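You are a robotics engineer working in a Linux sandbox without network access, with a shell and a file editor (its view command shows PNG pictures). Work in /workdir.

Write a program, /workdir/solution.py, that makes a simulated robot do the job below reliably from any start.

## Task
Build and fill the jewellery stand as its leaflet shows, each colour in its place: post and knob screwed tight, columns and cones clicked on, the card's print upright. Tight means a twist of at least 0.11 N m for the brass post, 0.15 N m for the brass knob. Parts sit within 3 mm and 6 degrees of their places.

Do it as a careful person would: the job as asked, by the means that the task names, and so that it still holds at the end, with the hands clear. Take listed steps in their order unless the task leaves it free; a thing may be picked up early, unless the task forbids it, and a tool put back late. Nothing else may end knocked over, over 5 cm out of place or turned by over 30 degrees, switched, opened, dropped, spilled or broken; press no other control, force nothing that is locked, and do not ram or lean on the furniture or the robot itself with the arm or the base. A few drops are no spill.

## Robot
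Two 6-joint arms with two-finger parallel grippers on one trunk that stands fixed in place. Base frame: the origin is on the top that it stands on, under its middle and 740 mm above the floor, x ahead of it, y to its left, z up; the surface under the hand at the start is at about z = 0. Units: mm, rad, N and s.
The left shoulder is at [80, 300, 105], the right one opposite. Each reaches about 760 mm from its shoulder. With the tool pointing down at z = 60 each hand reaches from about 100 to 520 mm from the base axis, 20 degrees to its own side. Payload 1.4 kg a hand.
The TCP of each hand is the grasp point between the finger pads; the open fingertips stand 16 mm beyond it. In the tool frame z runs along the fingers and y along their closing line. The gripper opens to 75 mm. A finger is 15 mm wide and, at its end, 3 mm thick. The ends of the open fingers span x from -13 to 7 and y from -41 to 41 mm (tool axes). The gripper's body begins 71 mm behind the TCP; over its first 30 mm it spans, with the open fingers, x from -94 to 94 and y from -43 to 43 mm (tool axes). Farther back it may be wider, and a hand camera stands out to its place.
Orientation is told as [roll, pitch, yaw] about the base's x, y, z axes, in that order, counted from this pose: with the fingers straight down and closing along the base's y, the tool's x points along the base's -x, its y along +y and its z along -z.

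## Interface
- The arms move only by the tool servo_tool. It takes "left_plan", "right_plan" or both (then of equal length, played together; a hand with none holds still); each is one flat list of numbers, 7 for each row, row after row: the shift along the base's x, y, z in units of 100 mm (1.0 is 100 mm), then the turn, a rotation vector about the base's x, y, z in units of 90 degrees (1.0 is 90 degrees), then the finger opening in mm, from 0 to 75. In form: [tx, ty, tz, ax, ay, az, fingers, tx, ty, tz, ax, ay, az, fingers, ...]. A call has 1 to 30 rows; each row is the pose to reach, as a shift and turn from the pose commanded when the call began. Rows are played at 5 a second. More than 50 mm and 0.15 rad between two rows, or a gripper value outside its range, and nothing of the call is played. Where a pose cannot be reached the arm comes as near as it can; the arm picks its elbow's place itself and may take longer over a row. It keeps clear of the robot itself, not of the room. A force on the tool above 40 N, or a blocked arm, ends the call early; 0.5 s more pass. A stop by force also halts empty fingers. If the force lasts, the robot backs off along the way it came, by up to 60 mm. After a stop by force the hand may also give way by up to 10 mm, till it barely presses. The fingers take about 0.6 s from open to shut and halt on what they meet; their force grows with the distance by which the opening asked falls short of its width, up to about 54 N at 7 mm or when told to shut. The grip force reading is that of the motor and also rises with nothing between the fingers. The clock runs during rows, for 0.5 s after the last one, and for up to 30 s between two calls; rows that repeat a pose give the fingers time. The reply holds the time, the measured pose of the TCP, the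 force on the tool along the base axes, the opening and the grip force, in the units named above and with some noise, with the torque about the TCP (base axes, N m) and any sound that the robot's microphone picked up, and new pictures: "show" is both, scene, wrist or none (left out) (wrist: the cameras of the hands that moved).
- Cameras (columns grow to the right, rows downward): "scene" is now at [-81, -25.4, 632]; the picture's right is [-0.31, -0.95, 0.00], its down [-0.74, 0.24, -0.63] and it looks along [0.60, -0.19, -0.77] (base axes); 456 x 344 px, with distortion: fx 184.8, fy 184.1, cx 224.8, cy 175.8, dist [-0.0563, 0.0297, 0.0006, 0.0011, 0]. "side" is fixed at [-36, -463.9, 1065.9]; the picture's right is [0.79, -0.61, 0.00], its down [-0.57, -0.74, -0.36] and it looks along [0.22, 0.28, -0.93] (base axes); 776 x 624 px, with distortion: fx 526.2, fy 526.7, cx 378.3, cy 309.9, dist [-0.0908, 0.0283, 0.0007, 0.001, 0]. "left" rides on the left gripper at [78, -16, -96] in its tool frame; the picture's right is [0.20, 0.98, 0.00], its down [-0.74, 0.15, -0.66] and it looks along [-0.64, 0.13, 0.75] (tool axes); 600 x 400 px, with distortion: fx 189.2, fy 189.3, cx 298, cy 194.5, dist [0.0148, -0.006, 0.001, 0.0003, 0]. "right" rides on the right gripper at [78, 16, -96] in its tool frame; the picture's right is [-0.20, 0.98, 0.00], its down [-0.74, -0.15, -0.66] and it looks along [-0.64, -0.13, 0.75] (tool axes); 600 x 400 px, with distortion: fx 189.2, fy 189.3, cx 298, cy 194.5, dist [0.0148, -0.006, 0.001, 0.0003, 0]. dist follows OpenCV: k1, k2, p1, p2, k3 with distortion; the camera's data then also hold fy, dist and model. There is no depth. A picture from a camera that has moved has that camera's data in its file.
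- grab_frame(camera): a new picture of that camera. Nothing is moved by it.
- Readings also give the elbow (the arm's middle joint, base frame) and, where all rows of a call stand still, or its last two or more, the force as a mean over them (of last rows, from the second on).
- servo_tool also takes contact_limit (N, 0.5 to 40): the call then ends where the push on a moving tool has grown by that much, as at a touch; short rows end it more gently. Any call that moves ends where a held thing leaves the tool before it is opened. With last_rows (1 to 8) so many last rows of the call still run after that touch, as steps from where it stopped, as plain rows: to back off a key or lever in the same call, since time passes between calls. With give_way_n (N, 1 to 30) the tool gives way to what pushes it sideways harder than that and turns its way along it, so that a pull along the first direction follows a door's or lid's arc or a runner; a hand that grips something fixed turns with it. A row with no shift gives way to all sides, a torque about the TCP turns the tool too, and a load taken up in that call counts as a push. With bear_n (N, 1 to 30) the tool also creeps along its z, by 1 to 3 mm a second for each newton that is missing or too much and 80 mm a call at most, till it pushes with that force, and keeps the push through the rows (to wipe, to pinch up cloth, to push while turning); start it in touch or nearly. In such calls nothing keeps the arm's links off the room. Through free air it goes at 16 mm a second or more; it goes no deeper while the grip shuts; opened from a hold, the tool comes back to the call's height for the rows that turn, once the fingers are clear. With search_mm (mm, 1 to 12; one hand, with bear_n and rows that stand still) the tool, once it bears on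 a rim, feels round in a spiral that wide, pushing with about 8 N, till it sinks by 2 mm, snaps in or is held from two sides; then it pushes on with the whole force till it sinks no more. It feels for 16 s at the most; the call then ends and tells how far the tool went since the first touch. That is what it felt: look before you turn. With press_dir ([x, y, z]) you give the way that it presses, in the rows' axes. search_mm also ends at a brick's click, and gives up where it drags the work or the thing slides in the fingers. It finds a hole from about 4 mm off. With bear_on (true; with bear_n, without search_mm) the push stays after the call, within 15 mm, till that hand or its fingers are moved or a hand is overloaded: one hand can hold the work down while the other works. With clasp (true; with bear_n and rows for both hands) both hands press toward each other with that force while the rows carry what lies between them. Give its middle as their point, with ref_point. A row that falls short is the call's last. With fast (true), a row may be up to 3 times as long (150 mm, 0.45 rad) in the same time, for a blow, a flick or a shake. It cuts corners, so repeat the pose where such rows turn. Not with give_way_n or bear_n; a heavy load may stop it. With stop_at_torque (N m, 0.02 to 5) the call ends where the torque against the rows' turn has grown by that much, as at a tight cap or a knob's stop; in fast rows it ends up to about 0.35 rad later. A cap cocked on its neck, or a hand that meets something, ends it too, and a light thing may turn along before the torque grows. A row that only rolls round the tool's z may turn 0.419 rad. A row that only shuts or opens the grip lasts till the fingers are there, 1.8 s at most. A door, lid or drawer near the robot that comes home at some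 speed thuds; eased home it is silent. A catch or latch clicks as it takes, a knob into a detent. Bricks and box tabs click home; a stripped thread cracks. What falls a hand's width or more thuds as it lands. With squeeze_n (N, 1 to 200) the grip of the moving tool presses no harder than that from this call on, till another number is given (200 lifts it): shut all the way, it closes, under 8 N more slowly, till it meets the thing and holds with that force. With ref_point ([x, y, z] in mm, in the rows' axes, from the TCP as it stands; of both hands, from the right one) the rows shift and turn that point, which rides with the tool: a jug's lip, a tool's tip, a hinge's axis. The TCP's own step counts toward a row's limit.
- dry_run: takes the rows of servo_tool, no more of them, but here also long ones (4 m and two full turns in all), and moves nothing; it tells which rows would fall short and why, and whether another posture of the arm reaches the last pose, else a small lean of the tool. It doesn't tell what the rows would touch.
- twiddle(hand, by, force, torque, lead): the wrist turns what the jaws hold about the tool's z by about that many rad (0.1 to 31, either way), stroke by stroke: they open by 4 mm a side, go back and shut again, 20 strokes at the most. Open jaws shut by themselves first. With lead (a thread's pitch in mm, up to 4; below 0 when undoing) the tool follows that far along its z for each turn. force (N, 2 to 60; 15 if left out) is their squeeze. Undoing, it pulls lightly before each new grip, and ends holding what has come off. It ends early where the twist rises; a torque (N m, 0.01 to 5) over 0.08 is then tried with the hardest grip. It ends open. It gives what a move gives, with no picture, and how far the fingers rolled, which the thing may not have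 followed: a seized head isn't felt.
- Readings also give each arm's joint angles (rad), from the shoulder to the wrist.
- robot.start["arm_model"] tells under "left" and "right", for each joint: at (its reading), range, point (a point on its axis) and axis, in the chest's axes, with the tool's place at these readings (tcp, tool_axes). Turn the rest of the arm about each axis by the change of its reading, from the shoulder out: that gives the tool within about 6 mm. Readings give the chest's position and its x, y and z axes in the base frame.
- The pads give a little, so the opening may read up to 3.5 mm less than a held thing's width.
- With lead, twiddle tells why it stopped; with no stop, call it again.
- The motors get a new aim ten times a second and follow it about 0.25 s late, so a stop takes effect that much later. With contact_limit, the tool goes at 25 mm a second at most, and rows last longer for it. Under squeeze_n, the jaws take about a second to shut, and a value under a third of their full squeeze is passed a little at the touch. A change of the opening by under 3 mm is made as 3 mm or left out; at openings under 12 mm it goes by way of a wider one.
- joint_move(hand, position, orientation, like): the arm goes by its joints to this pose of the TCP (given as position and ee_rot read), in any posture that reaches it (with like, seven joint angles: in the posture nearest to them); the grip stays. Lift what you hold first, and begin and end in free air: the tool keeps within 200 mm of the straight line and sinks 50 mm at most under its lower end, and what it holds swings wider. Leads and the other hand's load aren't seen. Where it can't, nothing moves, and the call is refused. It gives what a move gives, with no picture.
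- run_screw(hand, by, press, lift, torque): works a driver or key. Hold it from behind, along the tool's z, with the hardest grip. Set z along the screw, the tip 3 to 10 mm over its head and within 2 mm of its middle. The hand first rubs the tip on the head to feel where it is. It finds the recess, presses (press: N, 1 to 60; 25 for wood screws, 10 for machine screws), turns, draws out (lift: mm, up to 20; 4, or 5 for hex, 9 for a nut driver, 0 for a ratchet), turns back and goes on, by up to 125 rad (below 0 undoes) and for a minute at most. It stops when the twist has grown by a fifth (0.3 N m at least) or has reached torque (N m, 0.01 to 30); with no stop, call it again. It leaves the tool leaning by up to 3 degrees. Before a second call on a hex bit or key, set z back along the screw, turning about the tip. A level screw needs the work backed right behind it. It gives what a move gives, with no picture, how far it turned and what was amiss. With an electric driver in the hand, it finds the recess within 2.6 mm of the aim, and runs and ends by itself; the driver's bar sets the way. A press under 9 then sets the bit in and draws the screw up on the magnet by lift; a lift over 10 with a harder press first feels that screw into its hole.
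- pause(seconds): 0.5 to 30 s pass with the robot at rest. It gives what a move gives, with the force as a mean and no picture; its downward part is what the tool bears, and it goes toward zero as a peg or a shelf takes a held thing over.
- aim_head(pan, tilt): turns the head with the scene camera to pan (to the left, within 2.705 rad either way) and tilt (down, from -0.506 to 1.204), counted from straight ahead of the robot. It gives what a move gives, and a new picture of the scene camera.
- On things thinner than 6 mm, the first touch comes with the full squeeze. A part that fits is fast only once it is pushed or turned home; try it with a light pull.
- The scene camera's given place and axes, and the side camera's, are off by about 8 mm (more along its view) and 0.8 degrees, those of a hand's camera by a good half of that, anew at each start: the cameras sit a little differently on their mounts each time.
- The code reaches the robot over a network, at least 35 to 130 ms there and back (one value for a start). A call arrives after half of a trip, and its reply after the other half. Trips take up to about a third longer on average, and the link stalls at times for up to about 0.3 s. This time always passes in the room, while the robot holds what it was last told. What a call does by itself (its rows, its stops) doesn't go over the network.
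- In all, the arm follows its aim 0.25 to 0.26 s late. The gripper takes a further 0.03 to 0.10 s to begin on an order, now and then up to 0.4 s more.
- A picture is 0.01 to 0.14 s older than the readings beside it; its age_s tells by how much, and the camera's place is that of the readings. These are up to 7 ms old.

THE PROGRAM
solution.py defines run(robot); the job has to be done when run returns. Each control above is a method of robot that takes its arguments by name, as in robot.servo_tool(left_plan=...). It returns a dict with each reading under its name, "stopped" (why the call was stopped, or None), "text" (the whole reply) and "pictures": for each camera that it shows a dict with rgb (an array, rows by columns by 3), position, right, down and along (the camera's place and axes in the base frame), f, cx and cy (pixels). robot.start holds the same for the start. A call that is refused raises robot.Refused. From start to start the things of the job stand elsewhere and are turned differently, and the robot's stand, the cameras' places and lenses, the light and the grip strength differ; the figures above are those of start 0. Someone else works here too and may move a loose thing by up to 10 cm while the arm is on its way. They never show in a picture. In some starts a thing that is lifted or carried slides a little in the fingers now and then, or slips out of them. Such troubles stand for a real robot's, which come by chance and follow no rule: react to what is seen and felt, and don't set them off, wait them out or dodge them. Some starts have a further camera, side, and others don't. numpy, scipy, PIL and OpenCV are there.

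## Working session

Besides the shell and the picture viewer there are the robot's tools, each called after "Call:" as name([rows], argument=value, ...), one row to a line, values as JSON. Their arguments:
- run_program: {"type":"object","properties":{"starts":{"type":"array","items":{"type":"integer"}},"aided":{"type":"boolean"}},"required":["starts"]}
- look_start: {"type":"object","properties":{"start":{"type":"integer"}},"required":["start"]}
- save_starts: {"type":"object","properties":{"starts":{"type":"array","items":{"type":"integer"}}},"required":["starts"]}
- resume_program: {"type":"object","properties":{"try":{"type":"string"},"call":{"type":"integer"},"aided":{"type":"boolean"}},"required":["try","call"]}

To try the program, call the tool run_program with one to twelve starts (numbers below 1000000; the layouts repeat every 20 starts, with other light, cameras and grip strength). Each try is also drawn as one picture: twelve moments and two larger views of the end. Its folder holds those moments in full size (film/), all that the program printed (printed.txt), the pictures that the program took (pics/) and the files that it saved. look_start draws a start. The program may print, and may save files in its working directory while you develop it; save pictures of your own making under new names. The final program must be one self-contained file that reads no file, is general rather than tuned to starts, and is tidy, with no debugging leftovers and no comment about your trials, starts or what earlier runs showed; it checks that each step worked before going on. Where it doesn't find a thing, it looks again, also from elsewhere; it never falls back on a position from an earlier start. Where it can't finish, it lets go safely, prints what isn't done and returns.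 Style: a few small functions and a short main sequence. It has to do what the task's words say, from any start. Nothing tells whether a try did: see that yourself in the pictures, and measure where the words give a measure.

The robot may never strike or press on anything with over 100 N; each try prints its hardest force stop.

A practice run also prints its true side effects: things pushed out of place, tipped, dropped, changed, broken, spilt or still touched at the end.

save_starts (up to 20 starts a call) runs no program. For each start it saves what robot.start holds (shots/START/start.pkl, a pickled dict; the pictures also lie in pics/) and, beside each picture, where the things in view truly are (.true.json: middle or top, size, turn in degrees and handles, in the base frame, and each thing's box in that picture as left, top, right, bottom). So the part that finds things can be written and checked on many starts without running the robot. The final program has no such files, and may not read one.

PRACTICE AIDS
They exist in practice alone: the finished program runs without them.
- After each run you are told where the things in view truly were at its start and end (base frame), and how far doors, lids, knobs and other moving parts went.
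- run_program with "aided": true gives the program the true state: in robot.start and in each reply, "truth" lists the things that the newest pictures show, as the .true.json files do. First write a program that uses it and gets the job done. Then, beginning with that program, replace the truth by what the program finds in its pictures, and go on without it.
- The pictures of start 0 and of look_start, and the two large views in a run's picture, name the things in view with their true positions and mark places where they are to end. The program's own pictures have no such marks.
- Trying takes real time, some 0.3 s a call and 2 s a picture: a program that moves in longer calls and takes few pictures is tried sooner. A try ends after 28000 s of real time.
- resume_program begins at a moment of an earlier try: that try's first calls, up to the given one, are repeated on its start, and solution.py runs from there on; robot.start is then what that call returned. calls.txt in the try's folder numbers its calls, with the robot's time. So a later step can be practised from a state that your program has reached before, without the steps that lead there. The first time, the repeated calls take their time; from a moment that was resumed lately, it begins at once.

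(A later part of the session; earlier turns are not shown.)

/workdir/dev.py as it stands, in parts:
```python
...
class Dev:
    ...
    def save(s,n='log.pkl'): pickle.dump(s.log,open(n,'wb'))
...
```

View /workdir/v/e.png

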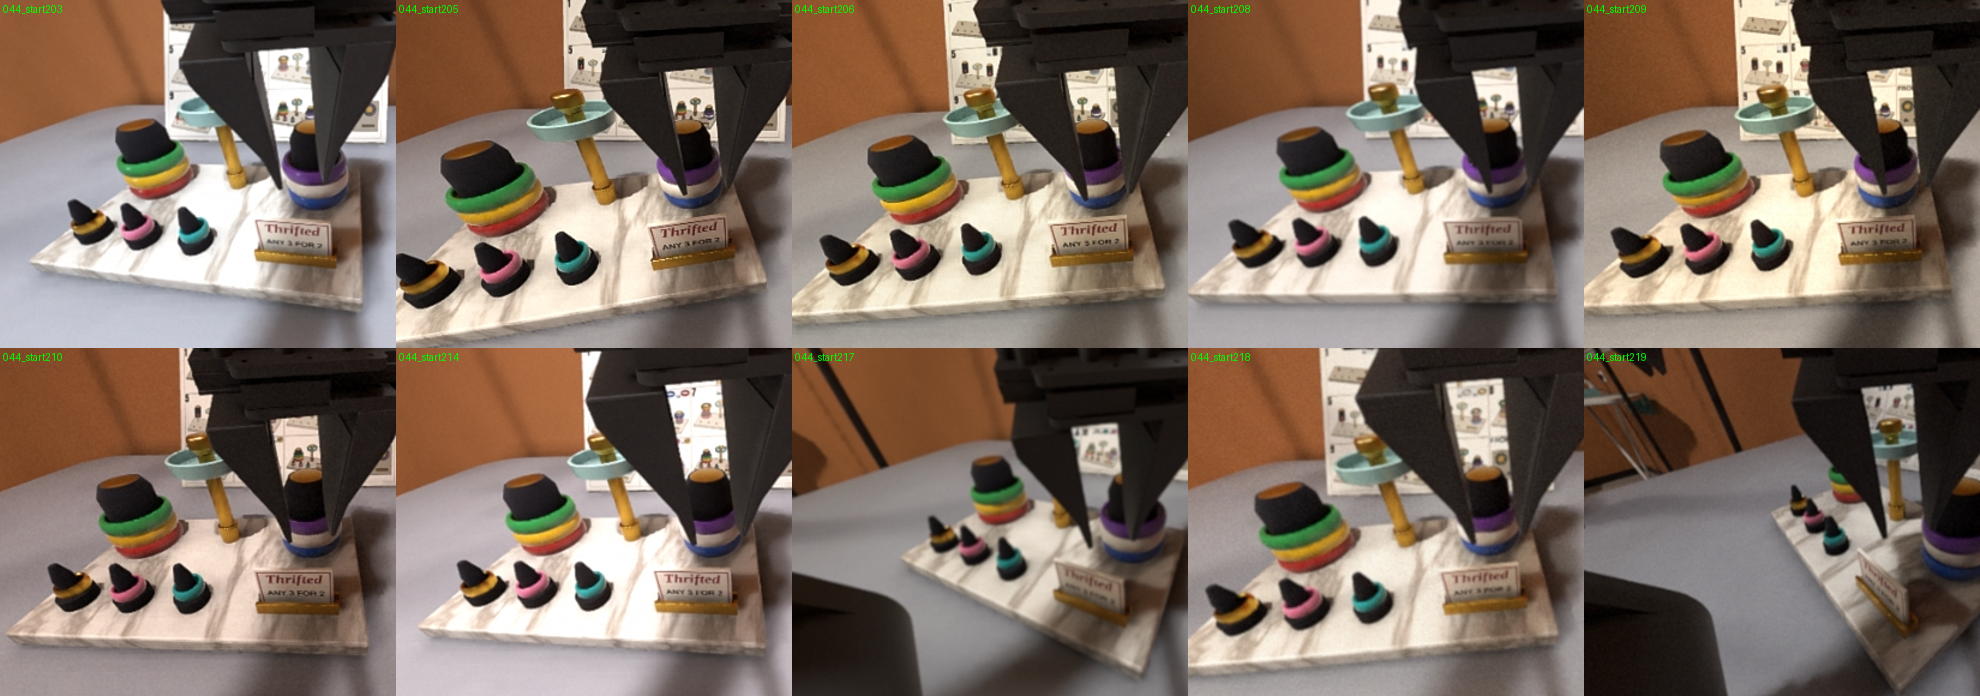

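View /workdir/v/f.png

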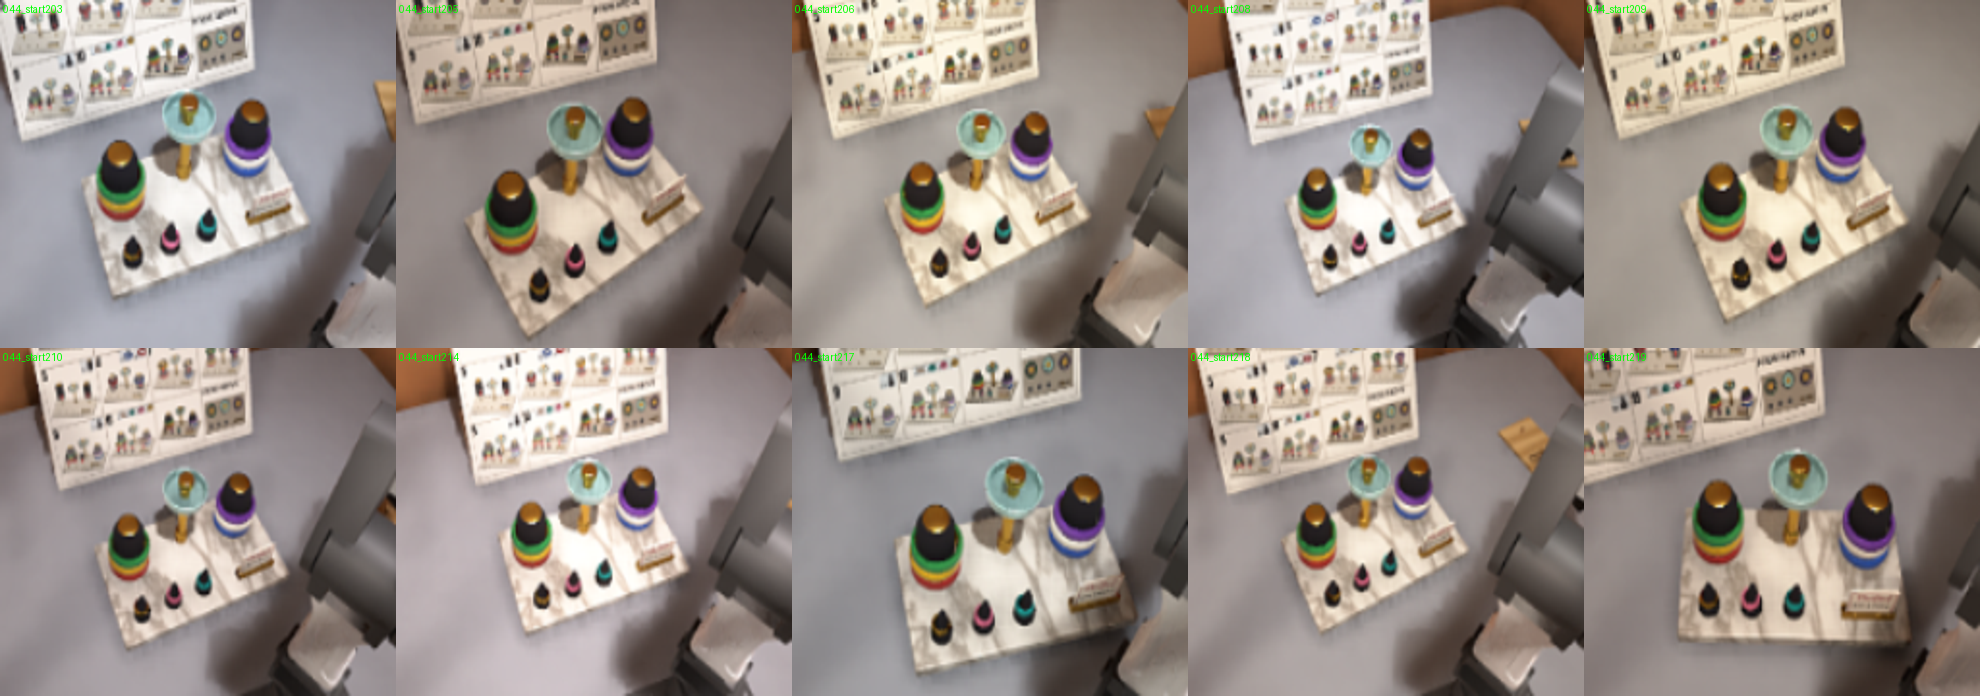

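View /workdir/runs/044_start214/film.png

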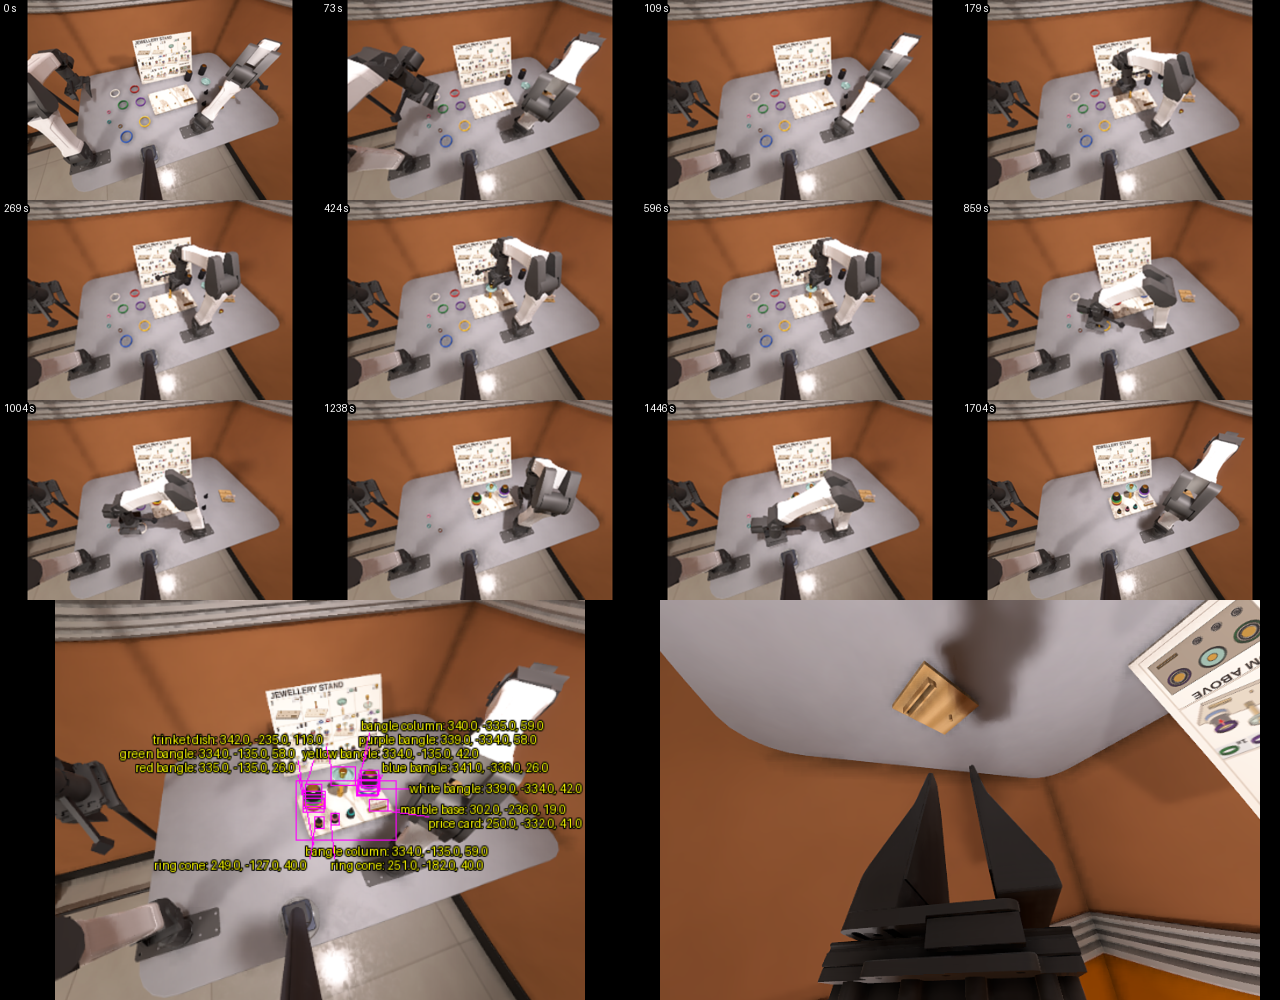

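```bash
cd /workdir && cmp solution.py runs/044_start214/solution.py && cmp solution.py final_043.py && echo same; head -24 solution.py; grep -n -i -E "open\(|pickle|truth|trial|start [0-9]|debug|TODO|say\(|keep\(|imwrite|\.save\(" solution.py; grep -n "print(" solution.py; cat runs/04[34]_start*/printed.txt | sed -E 's/Setback at [0-9]+ s: //; s/(red|blue|yellow|white|green|purple) //' | sort | uniq -c
awk '$2>945 && $2<1000' runs/044_start214/calls.txt | tr '\n' ';' | cut -c1-1500; echo; ls runs/044_start214/pics | grep png | sort -n | awk -F_ '{printf "%s ", $0}' | cut -c1-300; ls runs/044_start214/pics | wc -l; cat runs/044_start214/pics/$(ls runs/044_start214/pics | grep json | sort -n | sed -n 100p) | head -c 700
```

```text
same
"""Builds and fills the jewellery stand.

The arms' readings are a few degrees off, so each arm first calibrates itself
against the marble base. Every part is then found, gripped and set down by
fitting its known outline to the pictures of the hand camera.
Lengths are in mm, angles in rad. A pose is (position, rotation matrix).
"""
import contextlib
import functools
import itertools

import cv2
import numpy as np
from scipy.linalg import block_diag
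from scipy.spatial.transform import Rotation

UP = np.array([0.0, 0.0, 1.0])
EYE = np.eye(3)
ORIGIN = (np.zeros(3), EYE)


class Trouble(Exception):
    """A step did not work."""

543:def seek(view, pieces, pose, doubt, gaps=(6, 4, 2.5, 1.5), trials=1200):
548:        changes = rng.normal(size=(trials, 6)) @ root.T * 0.45 ** stage
1779:def read_print(view, pose):
1796:    slant, title = read_print(view, compose(base, step.piece.pose))
1926:            print(f"Setback at {cell.arm.reply['time']:.0f} s: {reason}.")
1946:        print(f"Stopped: {trouble}. Not done: {', '.join(step.piece.name for step in steps)}.")
      1 stopped in row 8 (right hand): the held thing left the tool; the commanded pose is now the measuone.
     21 the bangle is not on its place.
      1 the bangle is not to be found.
      4 the bangle is not where it was.
      2 the column is not where it was.
      2 the dish is not where it was.
      1 the fingers do not get down beside the bangle.
520 945.9 s servo_tool;521 946.9 s servo_tool;522 947.8 s servo_tool;523 948.8 s servo_tool;524 949.8 s servo_tool;525 950.7 s servo_tool;526 952.1 s servo_tool;527 953.1 s servo_tool;528 954.1 s servo_tool;529 955.0 s servo_tool;530 956.2 s servo_tool;531 957.2 s servo_tool;532 958.2 s servo_tool;533 959.4 s servo_tool;534 960.3 s servo_tool;535 961.3 s servo_tool;536 962.9 s servo_tool;537 964.4 s servo_tool;538 964.7 s dry_run;539 967.3 s servo_tool;540 968.1 s joint_move;541 969.0 s servo_tool;542 970.6 s servo_tool;543 971.6 s servo_tool;544 971.7 s dry_run;545 973.9 s servo_tool;546 974.0 s dry_run;547 976.6 s servo_tool;548 982.1 s dry_run;549 983.9 s servo_tool;550 983.9 s dry_run;551 987.1 s servo_tool;552 995.9 s dry_run;553 998.3 s servo_tool;554 999.6 s servo_tool;

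000_left.png 000_right.png 000_scene.png 000_side.png 003_scene.png 008_right.png 011_right.png 013_right.png 015_right.png 018_right.png 020_right.png 023_right.png 025_right.png 028_right.png 030_right.png 037_left.png 040_left.png 042_left.png 045_left.png 047_left.png 049_left.png 056_right.png 
470
{"position": [284.9, -277.6, 226.1], "right": [0.6787, 0.7337, -0.035], "down": [0.5676, -0.4936, 0.6588], "along": [0.466, -0.4669, -0.7515], "f": 189.2, "cx": 298.0, "cy": 194.5, "fy": 189.3, "dist": [0.0148, -0.006, 0.001, 0.0003, 0], "model": "radial", "age_s": 0.029}
```

```bash
cd /workdir && python3 - <<'E'
import glob
from PIL import Image, ImageDraw
fs=[f for f in sorted(glob.glob('runs/044_start214/pics/*right.png'),key=lambda s:int(s.split('/')[-1].split('_')[0])) if 530<=int(f.split('/')[-1].split('_')[0])<=556][:6]
W=Image.new('RGB',(1800,800))
for i,f in enumerate(fs):
    m=Image.open(f).convert('RGB').rotate(180); ImageDraw.Draw(m).text((3,3),f[-14:],fill=(0,255,0)); W.paste(m,(600*(i%3),400*(i//3)))
W.save('v/g.png'); print(fs)
E
```

```text
[]
```

View /workdir/v/g.png

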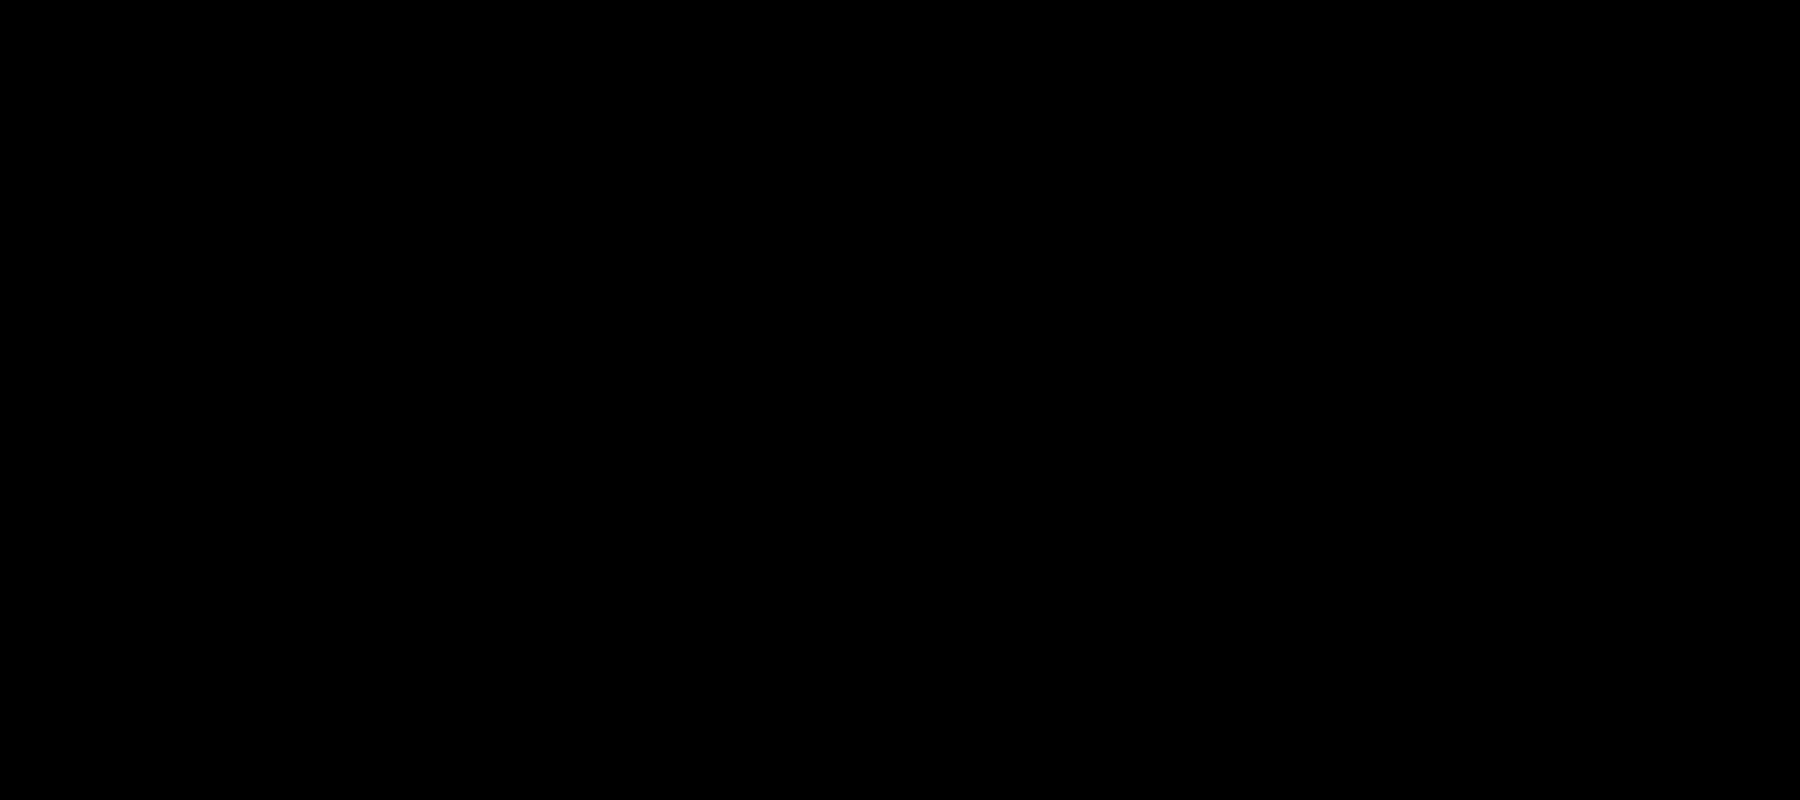

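```bash
cd /workdir && ls runs/044_start214/pics | grep png | sort -n | cut -d_ -f1 | tr '\n' ' '; echo; python3 - <<'E'
import glob
from PIL import Image, ImageDraw
n=lambda s:int(s.split('/')[-1].split('_')[0])
fs=sorted(sorted(glob.glob('runs/044_start214/pics/*right.png'),key=lambda s:abs(n(s)-541))[:6],key=n)
W=Image.new('RGB',(1800,800))
for i,f in enumerate(fs):
    m=Image.open(f).convert('RGB').rotate(180); ImageDraw.Draw(m).text((3,3),f[-14:],fill=(0,255,0)); W.paste(m,(600*(i%3),400*(i//3)))
W.save('v/g.png'); print(fs)
E
```

```text
000 000 000 000 003 008 011 013 015 018 020 023 025 028 030 037 040 042 045 047 049 056 058 059 072 075 076 086 089 094 102 109 116 122 128 135 141 154 156 159 160 178 180 181 189 201 204 206 209 210 214 216 217 228 231 235 242 248 253 259 265 270 276 282 287 293 300 318 320 322 323 331 333 334 347 353 355 357 358 364 366 367 379 384 386 388 389 407 409 410 420 431 433 436 437 462 464 465 479 484 486 488 489 506 508 509 520 524 529 531 532 548 550 560 565 567 568 587 589 595 597 599 601 603 604 618 620 621 631 638 643 645 646 664 666 675 680 682 683 696 698 700 712 721 723 725 726 745 747 748 761 764 766 768 770 771 775 777 778 788 793 795 832 833 842 844 852 854 856 857 863 865 866 874 885 890 892 894 895 902 908 909 917 925 933 942 952 957 962 964 965 977 979 987 992 994 995 1011 1013 1014 1026 1031 1033 1034 1050 1052 1060 1066 1068 1069 1080 1082 1083 1095 1100 1102 1103 1114 1116 1124 1129 1132 1133 1146 1148 1149 1162 1164 1166 1167 1178 1180 1181 1200 1203 
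['runs/044_start214/pics/509_right.png', 'runs/044_start214/pics/520_right.png', 'runs/044_start214/pics/524_right.png', 'runs/044_start214/pics/565_right.png', 'runs/044_start214/pics/567_right.png', 'runs/044_start214/pics/568_right.png']
```

View /workdir/v/g.png

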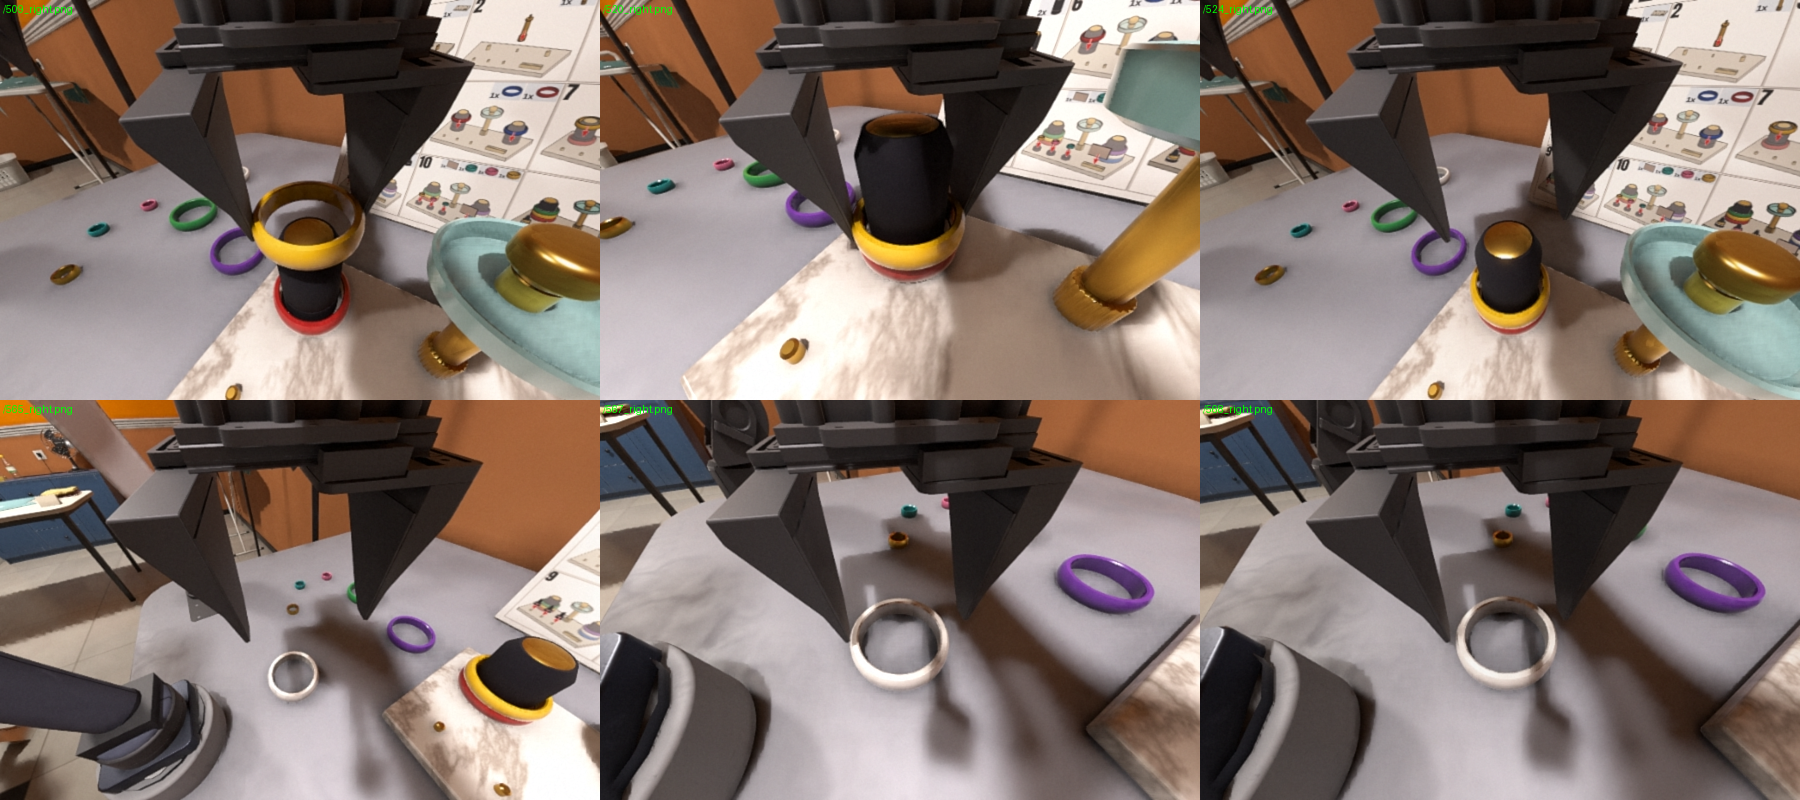

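```bash
cd /workdir && python3 - <<'E'
import glob
from PIL import Image, ImageDraw
W=Image.new('RGB',(1800,400))
for i,k in enumerate((587,589,599)):
    f=glob.glob(f'runs/044_start214/pics/{k}_*.png')[0]
    m=Image.open(f).convert('RGB').rotate(180); ImageDraw.Draw(m).text((3,3),f[-14:],fill=(0,255,0)); W.paste(m,(600*i,0))
W.save('v/g.png')
E
```

```text
(no output)
```

View /workdir/v/g.png

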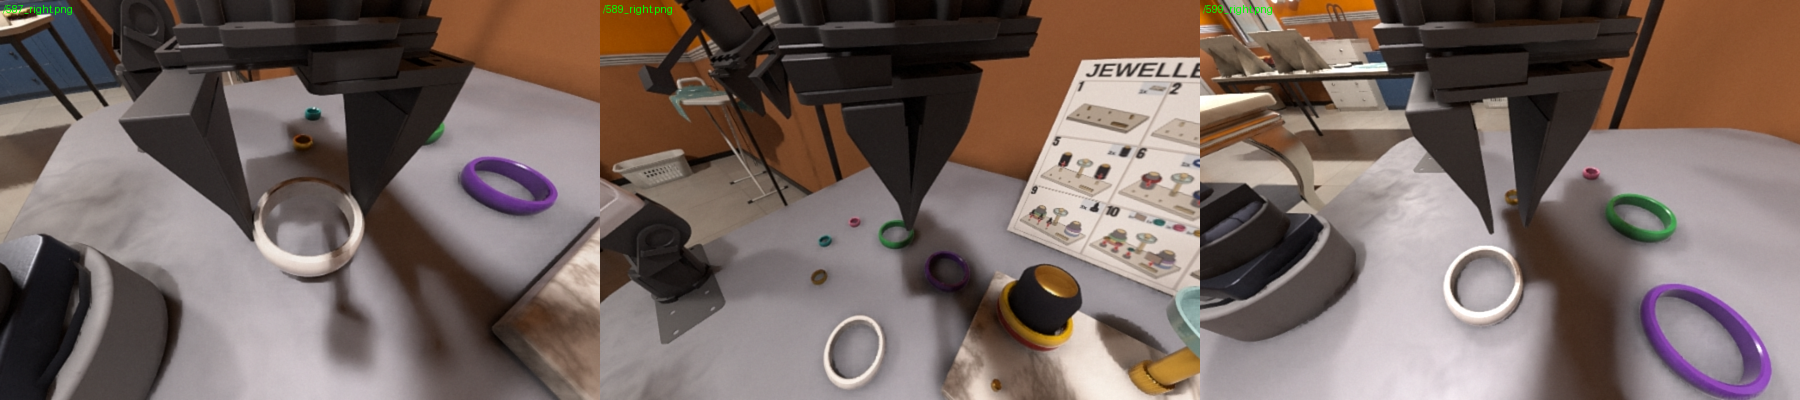

